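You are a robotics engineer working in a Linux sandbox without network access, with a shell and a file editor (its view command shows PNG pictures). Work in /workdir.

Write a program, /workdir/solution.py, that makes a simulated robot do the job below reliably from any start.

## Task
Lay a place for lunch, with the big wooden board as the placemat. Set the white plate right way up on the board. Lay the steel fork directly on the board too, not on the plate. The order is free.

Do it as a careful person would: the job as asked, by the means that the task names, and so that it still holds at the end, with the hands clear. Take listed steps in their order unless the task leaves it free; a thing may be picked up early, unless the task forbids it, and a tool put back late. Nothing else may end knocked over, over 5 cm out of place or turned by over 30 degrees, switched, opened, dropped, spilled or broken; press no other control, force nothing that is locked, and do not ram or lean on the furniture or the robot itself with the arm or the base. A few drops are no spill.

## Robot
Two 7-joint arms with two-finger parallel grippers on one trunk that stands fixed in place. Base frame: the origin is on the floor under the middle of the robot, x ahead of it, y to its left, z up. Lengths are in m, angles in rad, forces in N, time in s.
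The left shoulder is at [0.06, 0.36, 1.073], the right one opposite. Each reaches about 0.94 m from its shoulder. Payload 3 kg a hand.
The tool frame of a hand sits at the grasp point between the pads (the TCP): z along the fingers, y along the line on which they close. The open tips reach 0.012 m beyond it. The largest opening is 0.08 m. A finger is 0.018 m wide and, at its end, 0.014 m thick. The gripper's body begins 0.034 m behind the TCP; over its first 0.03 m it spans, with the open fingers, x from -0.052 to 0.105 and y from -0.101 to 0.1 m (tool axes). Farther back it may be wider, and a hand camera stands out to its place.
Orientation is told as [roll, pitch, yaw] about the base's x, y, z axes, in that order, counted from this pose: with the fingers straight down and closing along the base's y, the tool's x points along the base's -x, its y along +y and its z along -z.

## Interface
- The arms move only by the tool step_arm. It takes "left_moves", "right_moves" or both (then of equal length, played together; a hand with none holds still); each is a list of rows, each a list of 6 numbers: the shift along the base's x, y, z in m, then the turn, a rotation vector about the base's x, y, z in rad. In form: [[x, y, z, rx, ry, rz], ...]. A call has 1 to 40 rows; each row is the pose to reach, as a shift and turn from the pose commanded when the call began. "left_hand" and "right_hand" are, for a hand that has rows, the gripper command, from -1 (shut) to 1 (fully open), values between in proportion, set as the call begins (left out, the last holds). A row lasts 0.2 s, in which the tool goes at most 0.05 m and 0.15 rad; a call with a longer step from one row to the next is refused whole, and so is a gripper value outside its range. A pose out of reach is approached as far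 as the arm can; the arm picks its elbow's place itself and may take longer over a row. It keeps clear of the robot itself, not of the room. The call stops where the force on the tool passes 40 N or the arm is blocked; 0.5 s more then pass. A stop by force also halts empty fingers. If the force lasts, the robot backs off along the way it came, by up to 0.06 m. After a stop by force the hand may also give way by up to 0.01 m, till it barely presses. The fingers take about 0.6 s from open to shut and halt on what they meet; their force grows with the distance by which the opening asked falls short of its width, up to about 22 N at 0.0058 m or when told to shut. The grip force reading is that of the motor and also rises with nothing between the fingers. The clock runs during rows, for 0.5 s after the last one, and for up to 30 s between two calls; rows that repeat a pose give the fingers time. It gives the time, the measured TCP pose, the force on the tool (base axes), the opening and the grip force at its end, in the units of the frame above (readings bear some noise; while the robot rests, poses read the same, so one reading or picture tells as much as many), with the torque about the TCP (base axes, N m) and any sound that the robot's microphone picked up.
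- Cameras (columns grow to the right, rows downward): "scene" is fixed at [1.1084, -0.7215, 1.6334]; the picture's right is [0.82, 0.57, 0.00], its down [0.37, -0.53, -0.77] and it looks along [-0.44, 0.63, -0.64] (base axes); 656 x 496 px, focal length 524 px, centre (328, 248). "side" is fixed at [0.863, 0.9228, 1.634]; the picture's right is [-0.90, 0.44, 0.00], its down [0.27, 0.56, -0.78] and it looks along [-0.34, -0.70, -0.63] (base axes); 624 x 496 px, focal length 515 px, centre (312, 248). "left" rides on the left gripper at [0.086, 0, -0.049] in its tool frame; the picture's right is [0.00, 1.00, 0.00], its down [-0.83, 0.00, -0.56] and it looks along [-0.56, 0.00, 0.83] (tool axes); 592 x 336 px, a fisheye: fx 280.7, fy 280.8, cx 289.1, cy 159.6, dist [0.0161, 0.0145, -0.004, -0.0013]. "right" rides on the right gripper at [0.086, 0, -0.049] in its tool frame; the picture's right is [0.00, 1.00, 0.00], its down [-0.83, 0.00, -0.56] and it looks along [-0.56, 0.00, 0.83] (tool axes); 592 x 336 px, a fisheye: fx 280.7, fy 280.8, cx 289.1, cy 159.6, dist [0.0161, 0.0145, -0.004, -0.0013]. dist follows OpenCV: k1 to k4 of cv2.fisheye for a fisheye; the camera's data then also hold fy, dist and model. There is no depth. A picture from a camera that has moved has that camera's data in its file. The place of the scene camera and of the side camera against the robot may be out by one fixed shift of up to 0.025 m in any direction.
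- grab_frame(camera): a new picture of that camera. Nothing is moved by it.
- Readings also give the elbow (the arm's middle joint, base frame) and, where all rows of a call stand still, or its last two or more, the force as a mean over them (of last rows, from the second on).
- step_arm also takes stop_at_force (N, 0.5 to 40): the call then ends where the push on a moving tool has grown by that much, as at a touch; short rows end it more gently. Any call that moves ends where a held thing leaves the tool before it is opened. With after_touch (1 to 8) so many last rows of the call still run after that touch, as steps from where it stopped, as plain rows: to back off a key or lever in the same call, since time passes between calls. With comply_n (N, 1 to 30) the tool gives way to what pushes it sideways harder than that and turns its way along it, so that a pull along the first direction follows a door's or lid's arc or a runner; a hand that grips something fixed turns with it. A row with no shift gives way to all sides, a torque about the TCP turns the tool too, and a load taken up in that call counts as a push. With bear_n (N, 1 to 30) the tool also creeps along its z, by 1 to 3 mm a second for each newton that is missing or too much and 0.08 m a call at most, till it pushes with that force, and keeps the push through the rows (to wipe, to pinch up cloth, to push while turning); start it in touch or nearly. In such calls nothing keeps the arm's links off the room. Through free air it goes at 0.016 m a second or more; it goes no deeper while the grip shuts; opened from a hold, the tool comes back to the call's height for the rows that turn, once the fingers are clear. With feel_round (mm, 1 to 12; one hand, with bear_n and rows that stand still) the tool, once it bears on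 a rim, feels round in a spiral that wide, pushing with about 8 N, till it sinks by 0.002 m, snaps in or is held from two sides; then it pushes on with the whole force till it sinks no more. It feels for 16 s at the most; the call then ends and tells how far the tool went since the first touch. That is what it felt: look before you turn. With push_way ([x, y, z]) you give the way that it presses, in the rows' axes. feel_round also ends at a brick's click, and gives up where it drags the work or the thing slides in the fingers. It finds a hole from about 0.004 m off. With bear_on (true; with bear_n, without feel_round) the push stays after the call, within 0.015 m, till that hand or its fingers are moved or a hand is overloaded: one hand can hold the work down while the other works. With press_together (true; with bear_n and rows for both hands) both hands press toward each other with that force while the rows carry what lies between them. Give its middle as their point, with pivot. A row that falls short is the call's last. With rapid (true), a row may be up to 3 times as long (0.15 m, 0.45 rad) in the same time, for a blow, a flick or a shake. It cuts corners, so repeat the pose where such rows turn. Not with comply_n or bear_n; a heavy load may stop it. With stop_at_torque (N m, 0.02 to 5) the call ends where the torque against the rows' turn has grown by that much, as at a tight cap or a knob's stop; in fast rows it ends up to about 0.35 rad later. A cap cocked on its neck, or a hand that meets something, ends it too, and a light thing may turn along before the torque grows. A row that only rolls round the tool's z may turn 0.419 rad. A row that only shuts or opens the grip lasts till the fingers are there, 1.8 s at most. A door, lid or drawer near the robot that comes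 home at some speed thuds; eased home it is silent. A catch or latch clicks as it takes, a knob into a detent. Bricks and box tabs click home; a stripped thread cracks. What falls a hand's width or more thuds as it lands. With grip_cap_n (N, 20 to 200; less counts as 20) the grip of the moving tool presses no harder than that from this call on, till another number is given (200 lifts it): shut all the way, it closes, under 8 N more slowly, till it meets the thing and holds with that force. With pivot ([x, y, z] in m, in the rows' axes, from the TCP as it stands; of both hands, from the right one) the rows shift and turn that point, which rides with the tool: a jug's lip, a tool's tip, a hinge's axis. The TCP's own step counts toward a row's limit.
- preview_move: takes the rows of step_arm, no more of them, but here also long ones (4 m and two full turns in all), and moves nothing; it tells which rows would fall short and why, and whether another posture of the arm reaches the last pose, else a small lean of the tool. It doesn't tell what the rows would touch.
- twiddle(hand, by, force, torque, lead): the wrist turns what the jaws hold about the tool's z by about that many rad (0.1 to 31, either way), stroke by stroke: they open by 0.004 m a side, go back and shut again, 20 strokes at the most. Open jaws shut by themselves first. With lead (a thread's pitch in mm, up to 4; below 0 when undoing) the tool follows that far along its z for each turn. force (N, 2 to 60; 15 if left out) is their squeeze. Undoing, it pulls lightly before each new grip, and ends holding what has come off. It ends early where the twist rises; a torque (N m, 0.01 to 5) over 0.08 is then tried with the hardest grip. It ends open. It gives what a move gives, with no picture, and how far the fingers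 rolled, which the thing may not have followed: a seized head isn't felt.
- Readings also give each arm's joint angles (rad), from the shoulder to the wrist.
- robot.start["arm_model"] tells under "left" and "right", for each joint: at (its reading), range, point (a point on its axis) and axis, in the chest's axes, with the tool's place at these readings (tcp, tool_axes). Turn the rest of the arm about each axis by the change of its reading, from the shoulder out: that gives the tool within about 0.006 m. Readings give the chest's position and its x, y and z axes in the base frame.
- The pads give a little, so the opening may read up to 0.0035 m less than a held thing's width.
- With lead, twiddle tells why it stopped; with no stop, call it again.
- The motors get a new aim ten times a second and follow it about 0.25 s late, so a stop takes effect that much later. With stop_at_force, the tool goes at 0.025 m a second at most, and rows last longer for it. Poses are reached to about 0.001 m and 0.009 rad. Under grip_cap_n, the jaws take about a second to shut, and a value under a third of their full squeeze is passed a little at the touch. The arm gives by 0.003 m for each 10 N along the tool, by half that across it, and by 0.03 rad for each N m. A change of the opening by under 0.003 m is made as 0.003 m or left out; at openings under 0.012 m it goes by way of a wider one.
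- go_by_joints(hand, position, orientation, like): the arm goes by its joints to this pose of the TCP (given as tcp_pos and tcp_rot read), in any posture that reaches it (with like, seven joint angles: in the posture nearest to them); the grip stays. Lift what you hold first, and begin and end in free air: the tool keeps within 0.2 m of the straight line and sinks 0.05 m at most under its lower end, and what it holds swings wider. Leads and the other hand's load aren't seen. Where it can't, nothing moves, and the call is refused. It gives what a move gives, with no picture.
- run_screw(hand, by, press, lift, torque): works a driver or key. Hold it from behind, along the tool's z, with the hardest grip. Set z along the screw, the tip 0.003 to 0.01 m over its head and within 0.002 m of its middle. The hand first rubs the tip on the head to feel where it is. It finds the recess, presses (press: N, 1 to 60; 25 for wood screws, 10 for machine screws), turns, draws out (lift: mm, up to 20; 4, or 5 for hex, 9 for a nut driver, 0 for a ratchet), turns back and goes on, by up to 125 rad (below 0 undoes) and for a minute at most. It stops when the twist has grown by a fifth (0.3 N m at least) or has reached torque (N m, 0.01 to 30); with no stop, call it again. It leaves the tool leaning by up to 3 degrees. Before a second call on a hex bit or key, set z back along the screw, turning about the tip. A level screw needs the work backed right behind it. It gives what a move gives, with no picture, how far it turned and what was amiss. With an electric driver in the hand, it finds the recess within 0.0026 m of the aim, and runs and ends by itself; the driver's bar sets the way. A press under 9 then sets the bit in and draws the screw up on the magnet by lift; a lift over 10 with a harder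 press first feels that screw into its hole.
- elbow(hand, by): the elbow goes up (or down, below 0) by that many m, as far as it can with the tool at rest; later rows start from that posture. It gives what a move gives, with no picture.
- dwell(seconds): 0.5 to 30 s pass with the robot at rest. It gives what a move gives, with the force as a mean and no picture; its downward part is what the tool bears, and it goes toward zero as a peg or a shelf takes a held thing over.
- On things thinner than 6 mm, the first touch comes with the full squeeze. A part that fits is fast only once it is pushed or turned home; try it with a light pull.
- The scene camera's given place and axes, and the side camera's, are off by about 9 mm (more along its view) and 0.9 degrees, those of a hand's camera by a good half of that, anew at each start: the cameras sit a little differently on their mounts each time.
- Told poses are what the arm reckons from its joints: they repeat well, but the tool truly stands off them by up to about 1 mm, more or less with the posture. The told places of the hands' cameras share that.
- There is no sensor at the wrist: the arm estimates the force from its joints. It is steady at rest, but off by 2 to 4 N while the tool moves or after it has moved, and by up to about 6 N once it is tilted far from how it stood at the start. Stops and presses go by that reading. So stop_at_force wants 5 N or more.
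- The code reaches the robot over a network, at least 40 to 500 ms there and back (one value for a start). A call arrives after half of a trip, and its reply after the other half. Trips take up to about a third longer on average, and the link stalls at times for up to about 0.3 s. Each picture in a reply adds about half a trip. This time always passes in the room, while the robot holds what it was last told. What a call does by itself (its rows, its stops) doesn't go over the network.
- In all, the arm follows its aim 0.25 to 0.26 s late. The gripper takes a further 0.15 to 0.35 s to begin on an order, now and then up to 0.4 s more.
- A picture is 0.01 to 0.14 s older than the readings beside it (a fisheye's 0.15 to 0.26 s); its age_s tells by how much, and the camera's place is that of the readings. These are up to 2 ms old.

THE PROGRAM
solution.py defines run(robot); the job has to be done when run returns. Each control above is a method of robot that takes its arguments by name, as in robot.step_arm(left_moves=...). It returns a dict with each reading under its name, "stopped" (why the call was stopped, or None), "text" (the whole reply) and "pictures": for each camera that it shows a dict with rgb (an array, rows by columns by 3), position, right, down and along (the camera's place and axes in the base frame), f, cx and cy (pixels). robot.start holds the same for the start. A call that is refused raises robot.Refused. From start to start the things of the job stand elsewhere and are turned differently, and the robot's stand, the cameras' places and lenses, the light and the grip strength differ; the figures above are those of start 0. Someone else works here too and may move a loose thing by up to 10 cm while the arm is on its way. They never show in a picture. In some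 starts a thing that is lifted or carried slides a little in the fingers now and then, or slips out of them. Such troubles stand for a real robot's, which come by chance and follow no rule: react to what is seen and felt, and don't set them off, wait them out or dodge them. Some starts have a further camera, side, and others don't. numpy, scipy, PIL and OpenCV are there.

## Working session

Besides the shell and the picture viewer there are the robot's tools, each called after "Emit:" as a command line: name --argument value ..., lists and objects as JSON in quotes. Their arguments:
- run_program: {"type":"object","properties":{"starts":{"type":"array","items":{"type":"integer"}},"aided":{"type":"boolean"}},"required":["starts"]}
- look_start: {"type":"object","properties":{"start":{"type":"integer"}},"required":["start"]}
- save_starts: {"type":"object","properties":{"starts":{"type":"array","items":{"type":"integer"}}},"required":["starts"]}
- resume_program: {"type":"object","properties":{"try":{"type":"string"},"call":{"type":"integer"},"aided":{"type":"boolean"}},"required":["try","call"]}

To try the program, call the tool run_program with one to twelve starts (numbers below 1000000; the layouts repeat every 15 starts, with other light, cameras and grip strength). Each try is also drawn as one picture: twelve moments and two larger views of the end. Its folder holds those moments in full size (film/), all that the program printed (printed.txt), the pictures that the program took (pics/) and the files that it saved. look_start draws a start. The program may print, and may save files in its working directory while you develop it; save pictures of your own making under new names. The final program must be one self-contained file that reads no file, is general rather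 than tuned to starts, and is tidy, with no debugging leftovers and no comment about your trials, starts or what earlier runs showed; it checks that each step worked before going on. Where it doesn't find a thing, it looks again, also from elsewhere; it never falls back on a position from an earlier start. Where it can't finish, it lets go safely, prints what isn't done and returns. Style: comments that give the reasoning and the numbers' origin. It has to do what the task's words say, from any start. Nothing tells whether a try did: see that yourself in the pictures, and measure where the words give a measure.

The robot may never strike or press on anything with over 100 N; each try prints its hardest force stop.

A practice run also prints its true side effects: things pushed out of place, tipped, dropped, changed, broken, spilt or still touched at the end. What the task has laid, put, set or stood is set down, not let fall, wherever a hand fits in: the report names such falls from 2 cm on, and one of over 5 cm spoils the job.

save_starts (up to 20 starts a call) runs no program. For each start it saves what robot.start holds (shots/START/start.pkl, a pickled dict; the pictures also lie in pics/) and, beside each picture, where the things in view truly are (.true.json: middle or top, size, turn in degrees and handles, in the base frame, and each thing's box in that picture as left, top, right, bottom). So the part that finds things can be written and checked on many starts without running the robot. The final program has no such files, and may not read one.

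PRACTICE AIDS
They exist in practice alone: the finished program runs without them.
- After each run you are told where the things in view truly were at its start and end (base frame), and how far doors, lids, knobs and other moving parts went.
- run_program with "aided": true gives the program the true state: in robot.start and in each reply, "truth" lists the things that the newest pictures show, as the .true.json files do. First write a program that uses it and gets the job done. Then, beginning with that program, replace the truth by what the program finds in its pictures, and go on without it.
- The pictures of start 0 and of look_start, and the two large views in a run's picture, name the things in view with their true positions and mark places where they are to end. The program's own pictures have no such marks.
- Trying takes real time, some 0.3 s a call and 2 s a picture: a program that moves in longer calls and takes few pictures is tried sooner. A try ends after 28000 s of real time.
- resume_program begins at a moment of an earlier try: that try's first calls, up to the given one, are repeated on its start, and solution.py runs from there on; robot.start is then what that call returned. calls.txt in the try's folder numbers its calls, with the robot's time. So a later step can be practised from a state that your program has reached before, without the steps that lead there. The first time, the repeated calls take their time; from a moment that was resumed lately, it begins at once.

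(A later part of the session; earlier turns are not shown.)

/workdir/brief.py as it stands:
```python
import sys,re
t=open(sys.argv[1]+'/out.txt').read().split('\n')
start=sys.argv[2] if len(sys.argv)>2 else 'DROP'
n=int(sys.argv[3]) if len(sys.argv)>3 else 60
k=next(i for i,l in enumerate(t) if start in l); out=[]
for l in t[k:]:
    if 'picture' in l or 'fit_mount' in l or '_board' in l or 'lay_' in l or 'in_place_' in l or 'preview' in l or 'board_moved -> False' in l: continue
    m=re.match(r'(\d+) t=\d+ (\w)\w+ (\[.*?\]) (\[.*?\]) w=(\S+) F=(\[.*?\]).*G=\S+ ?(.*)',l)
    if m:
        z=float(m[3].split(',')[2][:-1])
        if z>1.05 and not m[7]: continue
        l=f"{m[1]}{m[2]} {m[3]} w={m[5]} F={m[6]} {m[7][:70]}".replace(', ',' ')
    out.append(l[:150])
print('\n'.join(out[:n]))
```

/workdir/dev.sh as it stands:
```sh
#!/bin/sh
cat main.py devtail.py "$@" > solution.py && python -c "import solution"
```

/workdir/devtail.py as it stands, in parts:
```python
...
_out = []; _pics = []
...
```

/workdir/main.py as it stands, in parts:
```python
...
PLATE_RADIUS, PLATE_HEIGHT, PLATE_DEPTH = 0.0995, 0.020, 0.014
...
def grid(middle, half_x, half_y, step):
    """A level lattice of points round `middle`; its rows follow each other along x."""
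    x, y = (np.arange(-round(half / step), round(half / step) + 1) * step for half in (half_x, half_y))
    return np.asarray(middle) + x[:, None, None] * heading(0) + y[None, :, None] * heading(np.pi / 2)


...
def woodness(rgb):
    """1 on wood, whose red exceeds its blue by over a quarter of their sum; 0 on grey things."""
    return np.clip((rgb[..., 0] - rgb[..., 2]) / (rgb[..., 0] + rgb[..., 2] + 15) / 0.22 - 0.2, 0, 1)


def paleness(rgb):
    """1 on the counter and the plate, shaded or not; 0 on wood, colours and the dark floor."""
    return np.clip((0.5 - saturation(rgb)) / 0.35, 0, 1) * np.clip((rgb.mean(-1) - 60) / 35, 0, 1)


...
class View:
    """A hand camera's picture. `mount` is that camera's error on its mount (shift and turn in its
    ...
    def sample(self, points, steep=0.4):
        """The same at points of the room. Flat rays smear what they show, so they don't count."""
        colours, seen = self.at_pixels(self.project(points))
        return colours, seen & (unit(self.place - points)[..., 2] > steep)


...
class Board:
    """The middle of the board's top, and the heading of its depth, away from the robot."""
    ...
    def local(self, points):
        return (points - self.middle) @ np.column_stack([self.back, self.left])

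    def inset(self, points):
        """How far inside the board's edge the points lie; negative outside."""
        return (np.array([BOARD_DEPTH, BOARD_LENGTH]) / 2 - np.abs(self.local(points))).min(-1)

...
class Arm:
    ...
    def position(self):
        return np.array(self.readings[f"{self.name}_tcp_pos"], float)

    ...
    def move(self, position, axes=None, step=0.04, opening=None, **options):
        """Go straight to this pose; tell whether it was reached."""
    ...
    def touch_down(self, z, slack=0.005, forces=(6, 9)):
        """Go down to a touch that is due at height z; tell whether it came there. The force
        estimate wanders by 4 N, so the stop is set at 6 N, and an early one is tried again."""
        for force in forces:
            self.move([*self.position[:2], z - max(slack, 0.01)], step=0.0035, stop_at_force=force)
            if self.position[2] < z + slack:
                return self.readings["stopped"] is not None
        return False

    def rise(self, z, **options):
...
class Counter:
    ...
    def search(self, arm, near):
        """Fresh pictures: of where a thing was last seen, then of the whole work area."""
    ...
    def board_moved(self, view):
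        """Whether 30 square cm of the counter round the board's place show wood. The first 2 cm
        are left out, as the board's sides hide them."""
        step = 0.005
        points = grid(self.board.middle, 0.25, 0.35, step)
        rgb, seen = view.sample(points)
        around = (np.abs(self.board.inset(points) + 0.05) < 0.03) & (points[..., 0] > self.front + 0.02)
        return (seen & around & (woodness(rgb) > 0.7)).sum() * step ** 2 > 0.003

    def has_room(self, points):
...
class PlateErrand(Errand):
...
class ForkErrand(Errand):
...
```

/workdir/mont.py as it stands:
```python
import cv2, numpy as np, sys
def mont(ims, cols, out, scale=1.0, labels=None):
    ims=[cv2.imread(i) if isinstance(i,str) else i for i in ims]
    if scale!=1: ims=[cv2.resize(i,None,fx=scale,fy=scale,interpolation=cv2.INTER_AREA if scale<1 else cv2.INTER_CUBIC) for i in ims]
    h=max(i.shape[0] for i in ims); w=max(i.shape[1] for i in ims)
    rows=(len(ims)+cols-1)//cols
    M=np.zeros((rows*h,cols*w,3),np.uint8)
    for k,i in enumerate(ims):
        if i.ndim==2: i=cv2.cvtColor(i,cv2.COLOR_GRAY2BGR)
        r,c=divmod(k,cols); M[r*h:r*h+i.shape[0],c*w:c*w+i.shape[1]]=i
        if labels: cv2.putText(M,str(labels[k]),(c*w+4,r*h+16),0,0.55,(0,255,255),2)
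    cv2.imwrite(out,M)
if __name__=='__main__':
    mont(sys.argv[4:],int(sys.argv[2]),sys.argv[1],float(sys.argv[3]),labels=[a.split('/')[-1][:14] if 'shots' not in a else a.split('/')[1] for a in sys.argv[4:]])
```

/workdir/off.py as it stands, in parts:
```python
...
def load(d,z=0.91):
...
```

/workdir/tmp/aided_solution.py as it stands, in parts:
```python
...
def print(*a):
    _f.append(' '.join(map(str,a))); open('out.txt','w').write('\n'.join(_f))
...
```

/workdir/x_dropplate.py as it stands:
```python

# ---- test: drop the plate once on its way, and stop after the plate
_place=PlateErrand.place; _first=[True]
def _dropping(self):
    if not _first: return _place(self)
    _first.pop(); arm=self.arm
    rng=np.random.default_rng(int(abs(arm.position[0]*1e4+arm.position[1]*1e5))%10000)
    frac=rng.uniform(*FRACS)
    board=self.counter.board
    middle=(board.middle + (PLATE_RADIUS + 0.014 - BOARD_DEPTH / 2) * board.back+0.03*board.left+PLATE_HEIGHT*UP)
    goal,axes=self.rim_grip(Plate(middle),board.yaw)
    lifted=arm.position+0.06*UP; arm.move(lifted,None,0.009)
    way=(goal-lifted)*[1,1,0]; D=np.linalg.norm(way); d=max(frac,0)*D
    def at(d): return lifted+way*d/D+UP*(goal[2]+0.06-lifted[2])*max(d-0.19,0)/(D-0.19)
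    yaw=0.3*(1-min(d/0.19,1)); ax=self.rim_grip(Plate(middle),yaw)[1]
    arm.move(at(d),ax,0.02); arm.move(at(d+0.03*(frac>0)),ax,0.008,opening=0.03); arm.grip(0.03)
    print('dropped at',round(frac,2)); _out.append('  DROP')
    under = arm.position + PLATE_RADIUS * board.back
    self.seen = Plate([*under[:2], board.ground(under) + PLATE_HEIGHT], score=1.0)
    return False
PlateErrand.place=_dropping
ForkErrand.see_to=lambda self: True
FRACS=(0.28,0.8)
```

View /workdir/tmp/m.png

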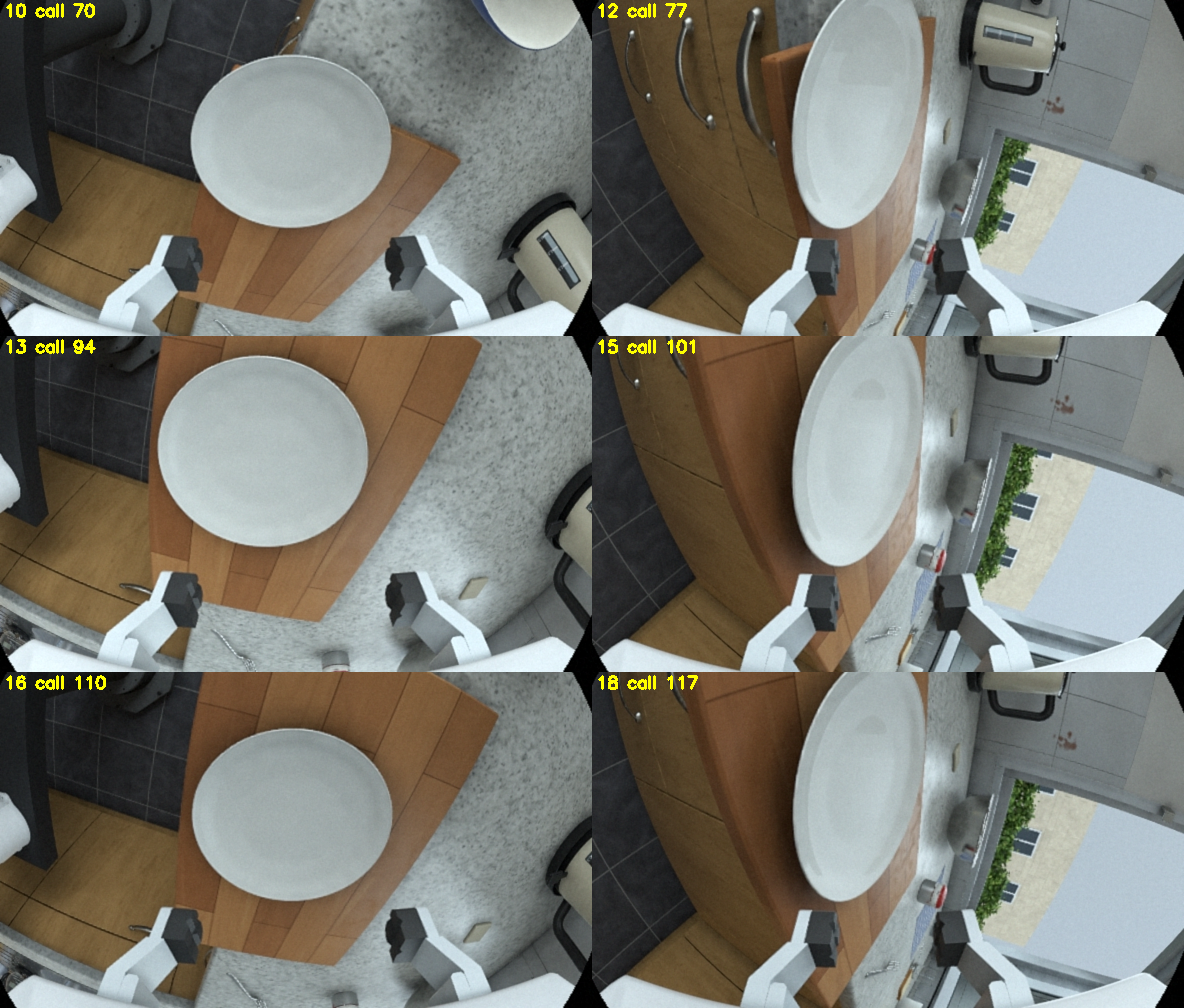

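```bash
cd /workdir && python - <<'E'
s=open('main.py').read()
def rep(a,b):
    global s
    assert s.count(a)==1,a
    s=s.replace(a,b)
rep('''        estimate wanders by 4 N, so the stop is set at 6 N, and an early one is tried again."""
        for force in forces:
            self.move([*self.position[:2], z - max(slack, 0.01)], step=0.0035, stop_at_force=force)
            if self.position[2] < z + slack:
                return self.readings["stopped"] is not None
        return False
''','''        estimate wanders by 4 N, so the stop is set at 6 N, and an early one is tried again. It aims
        well past the touch, as a leaning hand gives by 1 mm a newton, and only a stop eases the push."""
        for force in forces:
            self.move([*self.position[:2], z - slack - 0.015], step=0.0035, stop_at_force=force)
            if self.position[2] < z + slack:
                return self.readings["stopped"] is not None and self.position[2] > z - max(slack, 0.01)
        return False
''')
rep('''        """Whether 30 square cm of the counter round the board's place show wood. The first 2 cm
        are left out, as the board's sides hide them."""
''','''        """Whether 30 square cm show wood round the board's place, or counter where its back strip
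        should be. The first 2 cm round it are left out, as its sides hide them."""
''')
rep('''        around = (np.abs(self.board.inset(points) + 0.05) < 0.03) & (points[..., 0] > self.front + 0.02)
        return (seen & around & (woodness(rgb) > 0.7)).sum() * step ** 2 > 0.003
''','''        inset = self.board.inset(points)
        around = (np.abs(inset + 0.05) < 0.03) & (points[..., 0] > self.front + 0.02)
        back = (inset > 0.005) & (self.board.local(points)[..., 0] > PLATE_RADIUS)
        wrong = around * woodness(rgb) + back * paleness(rgb) > 0.7
        return (seen & wrong).sum() * step ** 2 > 0.003
''')
open('main.py','w').write(s)
E
cat > t30.py <<'E'
import pickle,re,glob,numpy as np,main as M
res=[]
for d in sorted(glob.glob('runs/01[5-9]_*')+glob.glob('runs/02[0-4]_*')):
    L=pickle.load(open(d+'/log.pkl','rb')); t=open(d+'/out.txt').read().split('\n')
    mounts={}; cam=None; front=None; fm=[]
    for l in t:
        m=re.match(r'\d+ picture (\d+) (\w+)',l)
        if m: pic,cam=int(m[1]),m[2]
        if 'fit_mount' in l: fm.append(np.array(re.search(r'pairs \[(.*)\]',l)[1].split(),float))
        m=re.search(r'spot_board -> Board\(\[(.*?)\] (\S+)',l)
        if m: board=M.Board(np.array(m[1].split(),float),float(m[2]))
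        m=re.search(r'spot_counter_front -> (\S+)',l)
        if m: front=float(m[1]); mounts=dict(left=fm[-2],right=fm[-1])
        if 'board_moved' in l and cam in mounts:
            v=M.View(L[pic]['pic'],mounts[cam],L[pic]['opening'])
            P=M.grid(board.middle,0.25,0.35,0.005); rgb,seen=v.sample(P); ins=board.inset(P)
            around=(np.abs(ins+0.05)<0.03)&(P[...,0]>front+0.02); back=(ins>0.005)&(board.local(P)[...,0]>M.PLATE_RADIUS)
            res.append((((back*M.paleness(rgb)>0.7)&seen).sum()*0.25,((around*M.woodness(rgb)>0.7)&seen).sum()*0.25,(back&seen).sum()*0.25,d[5:],pic))
res.sort(reverse=True); print(len(res))
for r in res[:26]: print(r)
E
python t30.py; awk 'length>110' main.py
```

```text
492
(np.float64(154.5), np.float64(0.0), np.float64(178.0), '024_start210', 13)
(np.float64(131.5), np.float64(0.0), np.float64(162.0), '024_start210', 19)
(np.float64(130.0), np.float64(0.0), np.float64(158.0), '024_start210', 16)
(np.float64(121.75), np.float64(0.0), np.float64(161.75), '024_start210', 22)
(np.float64(117.5), np.float64(0.0), np.float64(164.25), '024_start210', 25)
(np.float64(113.0), np.float64(0.0), np.float64(166.5), '024_start210', 28)
(np.float64(86.0), np.float64(0.0), np.float64(167.0), '024_start210', 33)
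(np.float64(85.0), np.float64(0.0), np.float64(165.25), '024_start210', 32)
(np.float64(83.75), np.float64(0.0), np.float64(165.25), '024_start210', 31)
(np.float64(82.0), np.float64(0.0), np.float64(167.0), '024_start210', 36)
(np.float64(61.75), np.float64(0.0), np.float64(167.5), '024_start210', 39)
(np.float64(55.75), np.float64(0.0), np.float64(168.25), '016_start255', 9)
(np.float64(50.0), np.float64(0.0), np.float64(167.0), '016_start255', 40)
(np.float64(49.0), np.float64(0.0), np.float64(178.0), '023_start211', 14)
(np.float64(45.75), np.float64(0.0), np.float64(178.0), '023_start209', 18)
(np.float64(44.5), np.float64(0.0), np.float64(178.0), '023_start211', 13)
(np.float64(43.25), np.float64(0.0), np.float64(178.0), '023_start209', 17)
(np.float64(42.0), np.float64(0.0), np.float64(170.25), '024_start210', 42)
(np.float64(41.25), np.float64(0.0), np.float64(166.0), '024_start210', 43)
(np.float64(37.5), np.float64(0.0), np.float64(177.75), '016_start256', 9)
(np.float64(37.5), np.float64(0.0), np.float64(177.5), '017_start257', 54)
(np.float64(34.0), np.float64(0.0), np.float64(158.75), '024_start212', 10)
(np.float64(32.25), np.float64(0.0), np.float64(145.0), '017_start260', 23)
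(np.float64(30.75), np.float64(0.0), np.float64(122.0), '018_start263', 35)
(np.float64(28.0), np.float64(0.0), np.float64(129.25), '020_start276', 18)
(np.float64(27.5), np.float64(1.0), np.float64(178.0), '016_start256', 31)
```

```bash
cd /workdir && python - <<'E'
from t26 import *
c=[('016_start255',9),('023_start211',14),('017_start257',54),('024_start212',10)]
mont([np.ascontiguousarray(np.asarray(pickle.load(open(f'runs/{d}/log.pkl','rb'))[k]['pic']['rgb'])[...,2::-1]) for d,k in c],2,'tmp/m.png',0.75,[d[-3:] for d,k in c])
E
```

```text
(no output)
```

View /workdir/tmp/m.png

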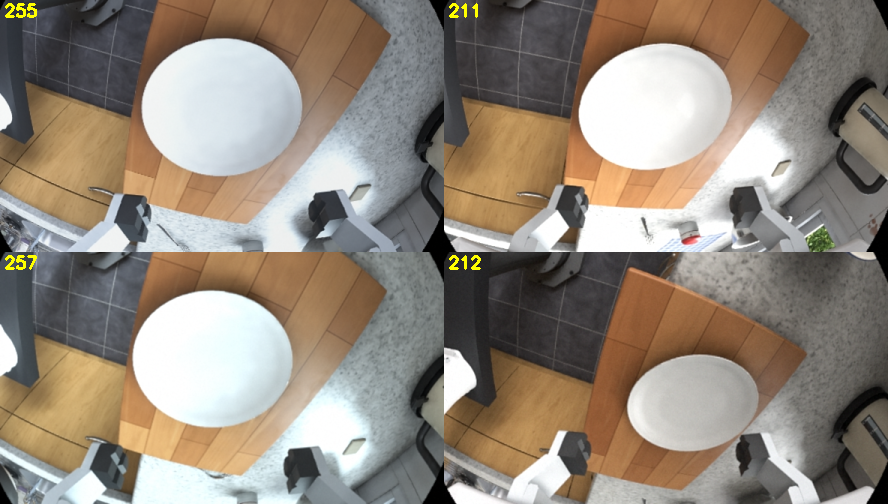

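```bash
cd /workdir && python - <<'E'
s=open('main.py').read()
def rep(a,b):
    global s
    assert s.count(a)==1,a
    s=s.replace(a,b)
rep('''        """Whether 30 square cm show wood round the board's place, or counter where its back strip
        should be. The first 2 cm round it are left out, as its sides hide them."""
''','''        """Whether 30 square cm show wood round the board's place, beyond the 2 cm that its sides hide;
        or whether half of its back strip, 80 square cm, is pale: more than a sheen or the plate cover."""
''')
rep('''        wrong = around * woodness(rgb) + back * paleness(rgb) > 0.7
        return (seen & wrong).sum() * step ** 2 > 0.003
''','''        return ((seen & around & (woodness(rgb) > 0.7)).sum() * step ** 2 > 0.003
                or (seen & back & (paleness(rgb) > 0.7)).sum() * step ** 2 > 0.008)
''')
open('main.py','w').write(s)
E
awk 'length>110' main.py; cp main.py tmp/main_v9.py; sed -i 's/^FRACS=.*/FRACS=(0.28,0.8)/' x_dropplate.py && ./dev.sh x_dropplate.py
```

```text
(no output)
```

Emit:
run_program --starts '[210,204,208]'

```text
start 210: the program ran to its end; ended at 207 s after 110 calls; force stops 0; side effects: none; picture: runs/025_start210/film.png
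truly, at the start (base frame, m): side plate middle [0.82, 0.4, 0.982], turned -180.0 degrees; large chopping board middle [0.77, -0.035, 0.919], turned -90.0 degrees; fork middle [0.782, -0.449, 0.921], turned -50.0 degrees; cereal bowl middle [0.82, 0.4, 0.944], turned -180.0 degrees
truly, at the end (base frame, m): side plate middle [0.741, -0.005, 0.938], turned 161.0 degrees; large chopping board middle [0.77, -0.035, 0.919], turned -90.0 degrees; fork middle [0.782, -0.449, 0.921], turned -50.0 degrees; cereal bowl middle [0.82, 0.402, 0.944], turned 180.0 degrees
truly, parts that move: toaster browning dial turns from 0 (shut) to 250 (open) degrees: 100 at the start, 100 to 100 on the way, 100 at the end; dial turns from 0 (shut) to 355 (open) degrees: 0 at the start, 0 to 0 on the way, 0 at the end; toaster cancel button slides from 0 (shut) to 2 (open) mm: -0 at the start, -0 to -0 on the way, -0 at the end; shallow drawer slides from 0 (shut) to 370 (open) mm: 0 at the start, 0 to 0 on the way, 0 at the end; kettle switch turns from 0 (shut) to 14 (open) degrees: 0 at the start, 0 to 0 on the way, 0 at the end
dropped at 0.29
The plate lies on the board.
The fork lies on the board.

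start 204: the program ran to its end; ended at 198 s after 99 calls; force stops 0; side effects: none; picture: runs/025_start204/film.png
truly, at the start (base frame, m): side plate middle [0.82, 0.35, 0.982], turned 180.0 degrees; large chopping board middle [0.77, -0.085, 0.919], turned -90.0 degrees; fork middle [0.781, -0.505, 0.921], turned 143.0 degrees; cereal bowl middle [0.82, 0.35, 0.944], turned 180.0 degrees
truly, at the end (base frame, m): side plate middle [0.738, -0.054, 0.938], turned -152.0 degrees; large chopping board middle [0.77, -0.085, 0.919], turned -90.0 degrees; fork middle [0.781, -0.505, 0.921], turned 143.0 degrees; cereal bowl middle [0.82, 0.35, 0.944], turned 180.0 degrees
truly, parts that move: toaster browning dial turns from 0 (shut) to 250 (open) degrees: 100 at the start, 100 to 100 on the way, 100 at the end; toaster cancel button slides from 0 (shut) to 2 (open) mm: -0 at the start, -0 to -0 on the way, -0 at the end; dial turns from 0 (shut) to 355 (open) degrees: 0 at the start, 0 to 0 on the way, 0 at the end; shallow drawer slides from 0 (shut) to 370 (open) mm: 0 at the start, 0 to 0 on the way, 0 at the end; kettle switch turns from 0 (shut) to 14 (open) degrees: 0 at the start, 0 to 0 on the way, 0 at the end
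dropped at 0.44
The plate lies on the board.
The fork lies on the board.

start 208: the program ran to its end; ended at 195 s after 98 calls; force stops 0; side effects: none; picture: runs/025_start208/film.png
truly, at the start (base frame, m): side plate middle [0.72, 0.35, 0.982], turned -180.0 degrees; large chopping board middle [0.67, -0.085, 0.919], turned -90.0 degrees; fork middle [0.801, -0.547, 0.921], turned -80.0 degrees; cereal bowl middle [0.72, 0.35, 0.944], turned -180.0 degrees; shallow drawer middle [0.791, 0.085, 0.775], slid to 0.0 (shut 0.0, open 0.37)
truly, at the end (base frame, m): side plate middle [0.642, -0.056, 0.938], turned 170.0 degrees; large chopping board middle [0.67, -0.085, 0.919], turned -90.0 degrees; fork middle [0.801, -0.547, 0.921], turned -80.0 degrees; cereal bowl middle [0.72, 0.35, 0.944], turned -180.0 degrees
truly, parts that move: shallow drawer slides from 0 (shut) to 370 (open) mm: 0 at the start, 0 to 0 on the way, 0 at the end; toaster browning dial turns from 0 (shut) to 250 (open) degrees: 100 at the start, 100 to 100 on the way, 100 at the end; toaster cancel button slides from 0 (shut) to 2 (open) mm: -0 at the start, -0 to -0 on the way, -0 at the end; toaster lever slides from 0 (shut) to 76 (open) mm: -0 at the start, -0 to -0 on the way, -0 at the end; dial turns from 0 (shut) to 355 (open) degrees: 0 at the start, 0 to 0 on the way, 0 at the end; kettle switch turns from 0 (shut) to 14 (open) degrees: 0 at the start, 0 to 0 on the way, 0 at the end
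dropped at 0.69
The plate lies on the board.
The fork lies on the board.
```

```bash
cd /workdir && cat > x_shallow.py <<'E'

# ---- test: the first grip on the plate is too shallow, so that it sags
_rim=PlateErrand.rim_grip; _place=PlateErrand.place; _state={'picking':True}
def _shallow(self,plate,yaw):
    p,a=_rim(self,plate,yaw)
    if _state['picking']:
        _state.setdefault('by',np.random.default_rng(int(abs(self.arm.robot.start['left_tcp_pos'][0])*1e4)).uniform(0.009,0.017))
        p=p-_state['by']*a[:,2]
    return p,a
def _placing(self):
    if _state['picking']: print('shallower by',round(_state['by'],4)); _out.append('  DROP')
    _state['picking']=False
    return _place(self)
PlateErrand.rim_grip=_shallow; PlateErrand.place=_placing
ForkErrand.see_to=lambda self: True
E
./dev.sh x_shallow.py
```

```text
(no output)
```

Emit:
run_program --starts '[210,204,208,202,206,212]'

```text
start 210: the program ran to its end; ended at 118 s after 68 calls; force stops 0; side effects: none; picture: runs/026_start210/film.png
truly, at the start (base frame, m): side plate middle [0.82, 0.4, 0.982], turned -180.0 degrees; large chopping board middle [0.77, -0.035, 0.919], turned -90.0 degrees; fork middle [0.782, -0.449, 0.921], turned -50.0 degrees; cereal bowl middle [0.82, 0.4, 0.944], turned -180.0 degrees
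truly, at the end (base frame, m): side plate middle [0.75, -0.006, 0.938], turned 160.0 degrees; large chopping board middle [0.77, -0.035, 0.919], turned -90.0 degrees; fork middle [0.782, -0.449, 0.921], turned -50.0 degrees; cereal bowl middle [0.82, 0.4, 0.944], turned -180.0 degrees
truly, parts that move: toaster browning dial turns from 0 (shut) to 250 (open) degrees: 100 at the start, 100 to 100 on the way, 100 at the end; toaster cancel button slides from 0 (shut) to 2 (open) mm: -0 at the start, -0 to -0 on the way, -0 at the end; dial turns from 0 (shut) to 355 (open) degrees: 0 at the start, 0 to 0 on the way, 0 at the end; shallow drawer slides from 0 (shut) to 370 (open) mm: 0 at the start, 0 to 0 on the way, 0 at the end; kettle switch turns from 0 (shut) to 14 (open) degrees: 0 at the start, 0 to 0 on the way, 0 at the end
shallower by 0.0108
The plate lies on the board.
The fork lies on the board.

start 204: the program ran to its end; ended at 130 s after 68 calls; force stops 0; side effects: none; picture: runs/026_start204/film.png
truly, at the start (base frame, m): side plate middle [0.82, 0.35, 0.982], turned 180.0 degrees; large chopping board middle [0.77, -0.085, 0.919], turned -90.0 degrees; fork middle [0.781, -0.505, 0.921], turned 143.0 degrees; cereal bowl middle [0.82, 0.35, 0.944], turned 180.0 degrees
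truly, at the end (base frame, m): side plate middle [0.749, -0.053, 0.938], turned 165.0 degrees; large chopping board middle [0.77, -0.085, 0.919], turned -90.0 degrees; fork middle [0.781, -0.505, 0.921], turned 143.0 degrees; cereal bowl middle [0.82, 0.35, 0.944], turned -180.0 degrees
truly, parts that move: toaster browning dial turns from 0 (shut) to 250 (open) degrees: 100 at the start, 100 to 100 on the way, 100 at the end; toaster cancel button slides from 0 (shut) to 2 (open) mm: -0 at the start, -0 to -0 on the way, -0 at the end; dial turns from 0 (shut) to 355 (open) degrees: 0 at the start, 0 to 0 on the way, 0 at the end; toaster lever slides from 0 (shut) to 76 (open) mm: -0 at the start, -0 to -0 on the way, -0 at the end; shallow drawer slides from 0 (shut) to 370 (open) mm: 0 at the start, 0 to 0 on the way, 0 at the end
shallower by 0.0133
The plate lies on the board.
The fork lies on the board.

start 208: the program ran to its end; ended at 129 s after 67 calls; force stops 0; side effects: none; picture: runs/026_start208/film.png
truly, at the start (base frame, m): side plate middle [0.72, 0.35, 0.982], turned -180.0 degrees; large chopping board middle [0.67, -0.085, 0.919], turned -90.0 degrees; fork middle [0.801, -0.547, 0.921], turned -80.0 degrees; cereal bowl middle [0.72, 0.35, 0.944], turned -180.0 degrees; shallow drawer middle [0.791, 0.085, 0.775], slid to 0.0 (shut 0.0, open 0.37)
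truly, at the end (base frame, m): side plate middle [0.652, -0.053, 0.938], turned 165.0 degrees; large chopping board middle [0.67, -0.085, 0.919], turned -90.0 degrees; fork middle [0.801, -0.547, 0.921], turned -80.0 degrees; cereal bowl middle [0.72, 0.35, 0.944], turned -179.0 degrees
truly, parts that move: shallow drawer slides from 0 (shut) to 370 (open) mm: 0 at the start, 0 to 0 on the way, 0 at the end; toaster browning dial turns from 0 (shut) to 250 (open) degrees: 100 at the start, 100 to 100 on the way, 100 at the end; toaster cancel button slides from 0 (shut) to 2 (open) mm: -0 at the start, -0 to -0 on the way, -0 at the end; toaster lever slides from 0 (shut) to 76 (open) mm: -0 at the start, -0 to -0 on the way, -0 at the end; dial turns from 0 (shut) to 355 (open) degrees: 0 at the start, 0 to 0 on the way, 0 at the end; kettle switch turns from 0 (shut) to 14 (open) degrees: 0 at the start, 0 to 0 on the way, 0 at the end
shallower by 0.0123
The plate lies on the board.
The fork lies on the board.

start 202: the program ran to its end; ended at 122 s after 67 calls; force stops 0; side effects: none; picture: runs/026_start202/film.png
truly, at the start (base frame, m): side plate middle [0.72, 0.35, 0.982], turned -180.0 degrees; large chopping board middle [0.67, -0.085, 0.919], turned -90.0 degrees; fork middle [0.751, -0.53, 0.921], turned 125.0 degrees; cereal bowl middle [0.72, 0.35, 0.944], turned -180.0 degrees
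truly, at the end (base frame, m): side plate middle [0.651, -0.047, 0.938], turned 170.0 degrees; large chopping board middle [0.67, -0.085, 0.919], turned -90.0 degrees; fork middle [0.751, -0.53, 0.921], turned 125.0 degrees; cereal bowl middle [0.721, 0.351, 0.944], turned -178.0 degrees
truly, parts that move: toaster browning dial turns from 0 (shut) to 250 (open) degrees: 100 at the start, 100 to 100 on the way, 100 at the end; toaster cancel button slides from 0 (shut) to 2 (open) mm: -0 at the start, -0 to -0 on the way, -0 at the end; toaster lever slides from 0 (shut) to 76 (open) mm: -0 at the start, -0 to -0 on the way, -0 at the end; dial turns from 0 (shut) to 355 (open) degrees: 0 at the start, 0 to 0 on the way, 0 at the end; shallow drawer slides from 0 (shut) to 370 (open) mm: 0 at the start, 0 to 0 on the way, 0 at the end; kettle switch turns from 0 (shut) to 14 (open) degrees: 0 at the start, 0 to 0 on the way, 0 at the end
shallower by 0.0108
The plate lies on the board.
The fork lies on the board.

start 206: the program ran to its end; ended at 171 s after 98 calls; force stops 0; side effects: none; picture: runs/026_start206/film.png
truly, at the start (base frame, m): side plate middle [0.77, 0.4, 0.982], turned -180.0 degrees; large chopping board middle [0.72, -0.035, 0.919], turned -90.0 degrees; fork middle [0.763, -0.508, 0.921], turned -46.0 degrees; cereal bowl middle [0.77, 0.4, 0.944], turned -180.0 degrees; dial middle [0.95, -0.4, 0.958], turned to 0.0 degrees (shut 0.0, open 355.0); kitchen timer middle [0.95, -0.4, 0.927], turned -90.0 degrees
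truly, at the end (base frame, m): side plate middle [0.693, -0.005, 0.938], turned 172.0 degrees; large chopping board middle [0.72, -0.035, 0.919], turned -90.0 degrees; fork middle [0.763, -0.508, 0.921], turned -46.0 degrees; cereal bowl middle [0.77, 0.4, 0.944], turned 180.0 degrees
truly, parts that move: dial turns from 0 (shut) to 355 (open) degrees: 0 at the start, 0 to 0 on the way, 0 at the end; toaster browning dial turns from 0 (shut) to 250 (open) degrees: 100 at the start, 100 to 100 on the way, 100 at the end; toaster cancel button slides from 0 (shut) to 2 (open) mm: -0 at the start, -0 to -0 on the way, -0 at the end; toaster lever slides from 0 (shut) to 76 (open) mm: -0 at the start, -0 to -0 on the way, -0 at the end; shallow drawer slides from 0 (shut) to 370 (open) mm: 0 at the start, 0 to 0 on the way, 0 at the end; kettle switch turns from 0 (shut) to 14 (open) degrees: 0 at the start, 0 to 0 on the way, 0 at the end
shallower by 0.0124
The plate lies on the board.
The fork lies on the board.

start 212: the program ran to its end; ended at 129 s after 67 calls; force stops 0; side effects: none; picture: runs/026_start212/film.png
truly, at the start (base frame, m): side plate middle [0.77, 0.35, 0.982], turned -180.0 degrees; large chopping board middle [0.72, -0.085, 0.919], turned -90.0 degrees; fork middle [0.834, -0.53, 0.921], turned -65.0 degrees; cereal bowl middle [0.77, 0.35, 0.944], turned -180.0 degrees; shallow drawer middle [0.841, 0.085, 0.775], slid to 0.0 (shut 0.0, open 0.37)
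truly, at the end (base frame, m): side plate middle [0.701, -0.052, 0.938], turned 165.0 degrees; large chopping board middle [0.72, -0.085, 0.919], turned -90.0 degrees; fork middle [0.834, -0.53, 0.921], turned -65.0 degrees; cereal bowl middle [0.77, 0.35, 0.944], turned -179.0 degrees
truly, parts that move: shallow drawer slides from 0 (shut) to 370 (open) mm: 0 at the start, 0 to 0 on the way, 0 at the end; toaster browning dial turns from 0 (shut) to 250 (open) degrees: 100 at the start, 100 to 100 on the way, 100 at the end; toaster cancel button slides from 0 (shut) to 2 (open) mm: -0 at the start, -0 to -0 on the way, -0 at the end; toaster lever slides from 0 (shut) to 76 (open) mm: -0 at the start, -0 to -0 on the way, -0 at the end; dial turns from 0 (shut) to 355 (open) degrees: 0 at the start, 0 to 0 on the way, 0 at the end; kettle switch turns from 0 (shut) to 14 (open) degrees: 0 at the start, 0 to 0 on the way, 0 at the end
shallower by 0.0103
The plate lies on the board.
The fork lies on the board.
```

```bash
cd /workdir && for s in 210 204 206; do echo "== $s"; python brief.py runs/026_start$s DROP 200 | sed '/place_plate ->/q' | grep -v "spot_plate\|fit_plate" | sed 's/stopped in row.*/S/; s/Plate//; s/  */ /g' | head -14; done; cp main.py solution.py; python -m pyflakes solution.py 2>&1 | head -3; grep -n "open(\|pickle\|import " solution.py
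```

```text
== 210
 DROP
52l [0.6512 -0.0047 1.002] w=0.004 F=[2.8 1.7 0.0] 
53l [0.652 -0.0046 0.9751] w=0.004 F=[4.9 1.7 0.6] 
54l [0.6521 -0.0046 0.9484] w=0.0034 F=[3.2 1.9 1.7] S
 touch_down -> True due 0.9531 at 0.9484
55l [0.6548 -0.0045 0.9537] w=0.0164 F=[3.9 2.8 2.6] 
56l [0.6548 -0.0045 0.9537] w=0.0164 F=[3.8 2.8 2.5] 
57l [0.595 -0.0048 0.9533] w=0.0164 F=[4.0 1.6 1.7] 
 place_plate -> True 
== 204
 DROP
51l [0.6474 -0.0554 1.0012] w=0.0031 F=[3.7 1.3 -2.3] 
52l [0.6475 -0.0572 0.9752] w=0.0034 F=[3.5 0.4 -1.7] 
53l [0.648 -0.0572 0.9488] w=0.0026 F=[3.2 -0.2 1.5] S
 touch_down -> True due 0.9528 at 0.9488
54l [0.6507 -0.0571 0.9534] w=0.0156 F=[1.3 -0.1 1.6] 
55l [0.6508 -0.0571 0.9535] w=0.0156 F=[1.4 -0.2 1.4] 
56l [0.5903 -0.057 0.9538] w=0.0156 F=[1.1 1.1 1.5] 
 place_plate -> True 
== 206
 DROP
50l [0.6382 0.1786 1.0524] w=0.0 F=[2.0 3.8 3.0] S
STOP clock: 86.2; left_tcp_pos: [0.6382, 0.1786, 1.0524]; left_tcp_rot: [1.08, 0.006, -1.569]; left_wrist_force: [2.0, 3.8, 3.0]; left_ft_torque: [0.1
 place_plate -> False 
python3.13: No module named pyflakes
8:import itertools
10:import cv2
11:import numpy as np
12:from scipy.optimize import least_squares
13:from scipy.spatial.transform import Rotation
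```

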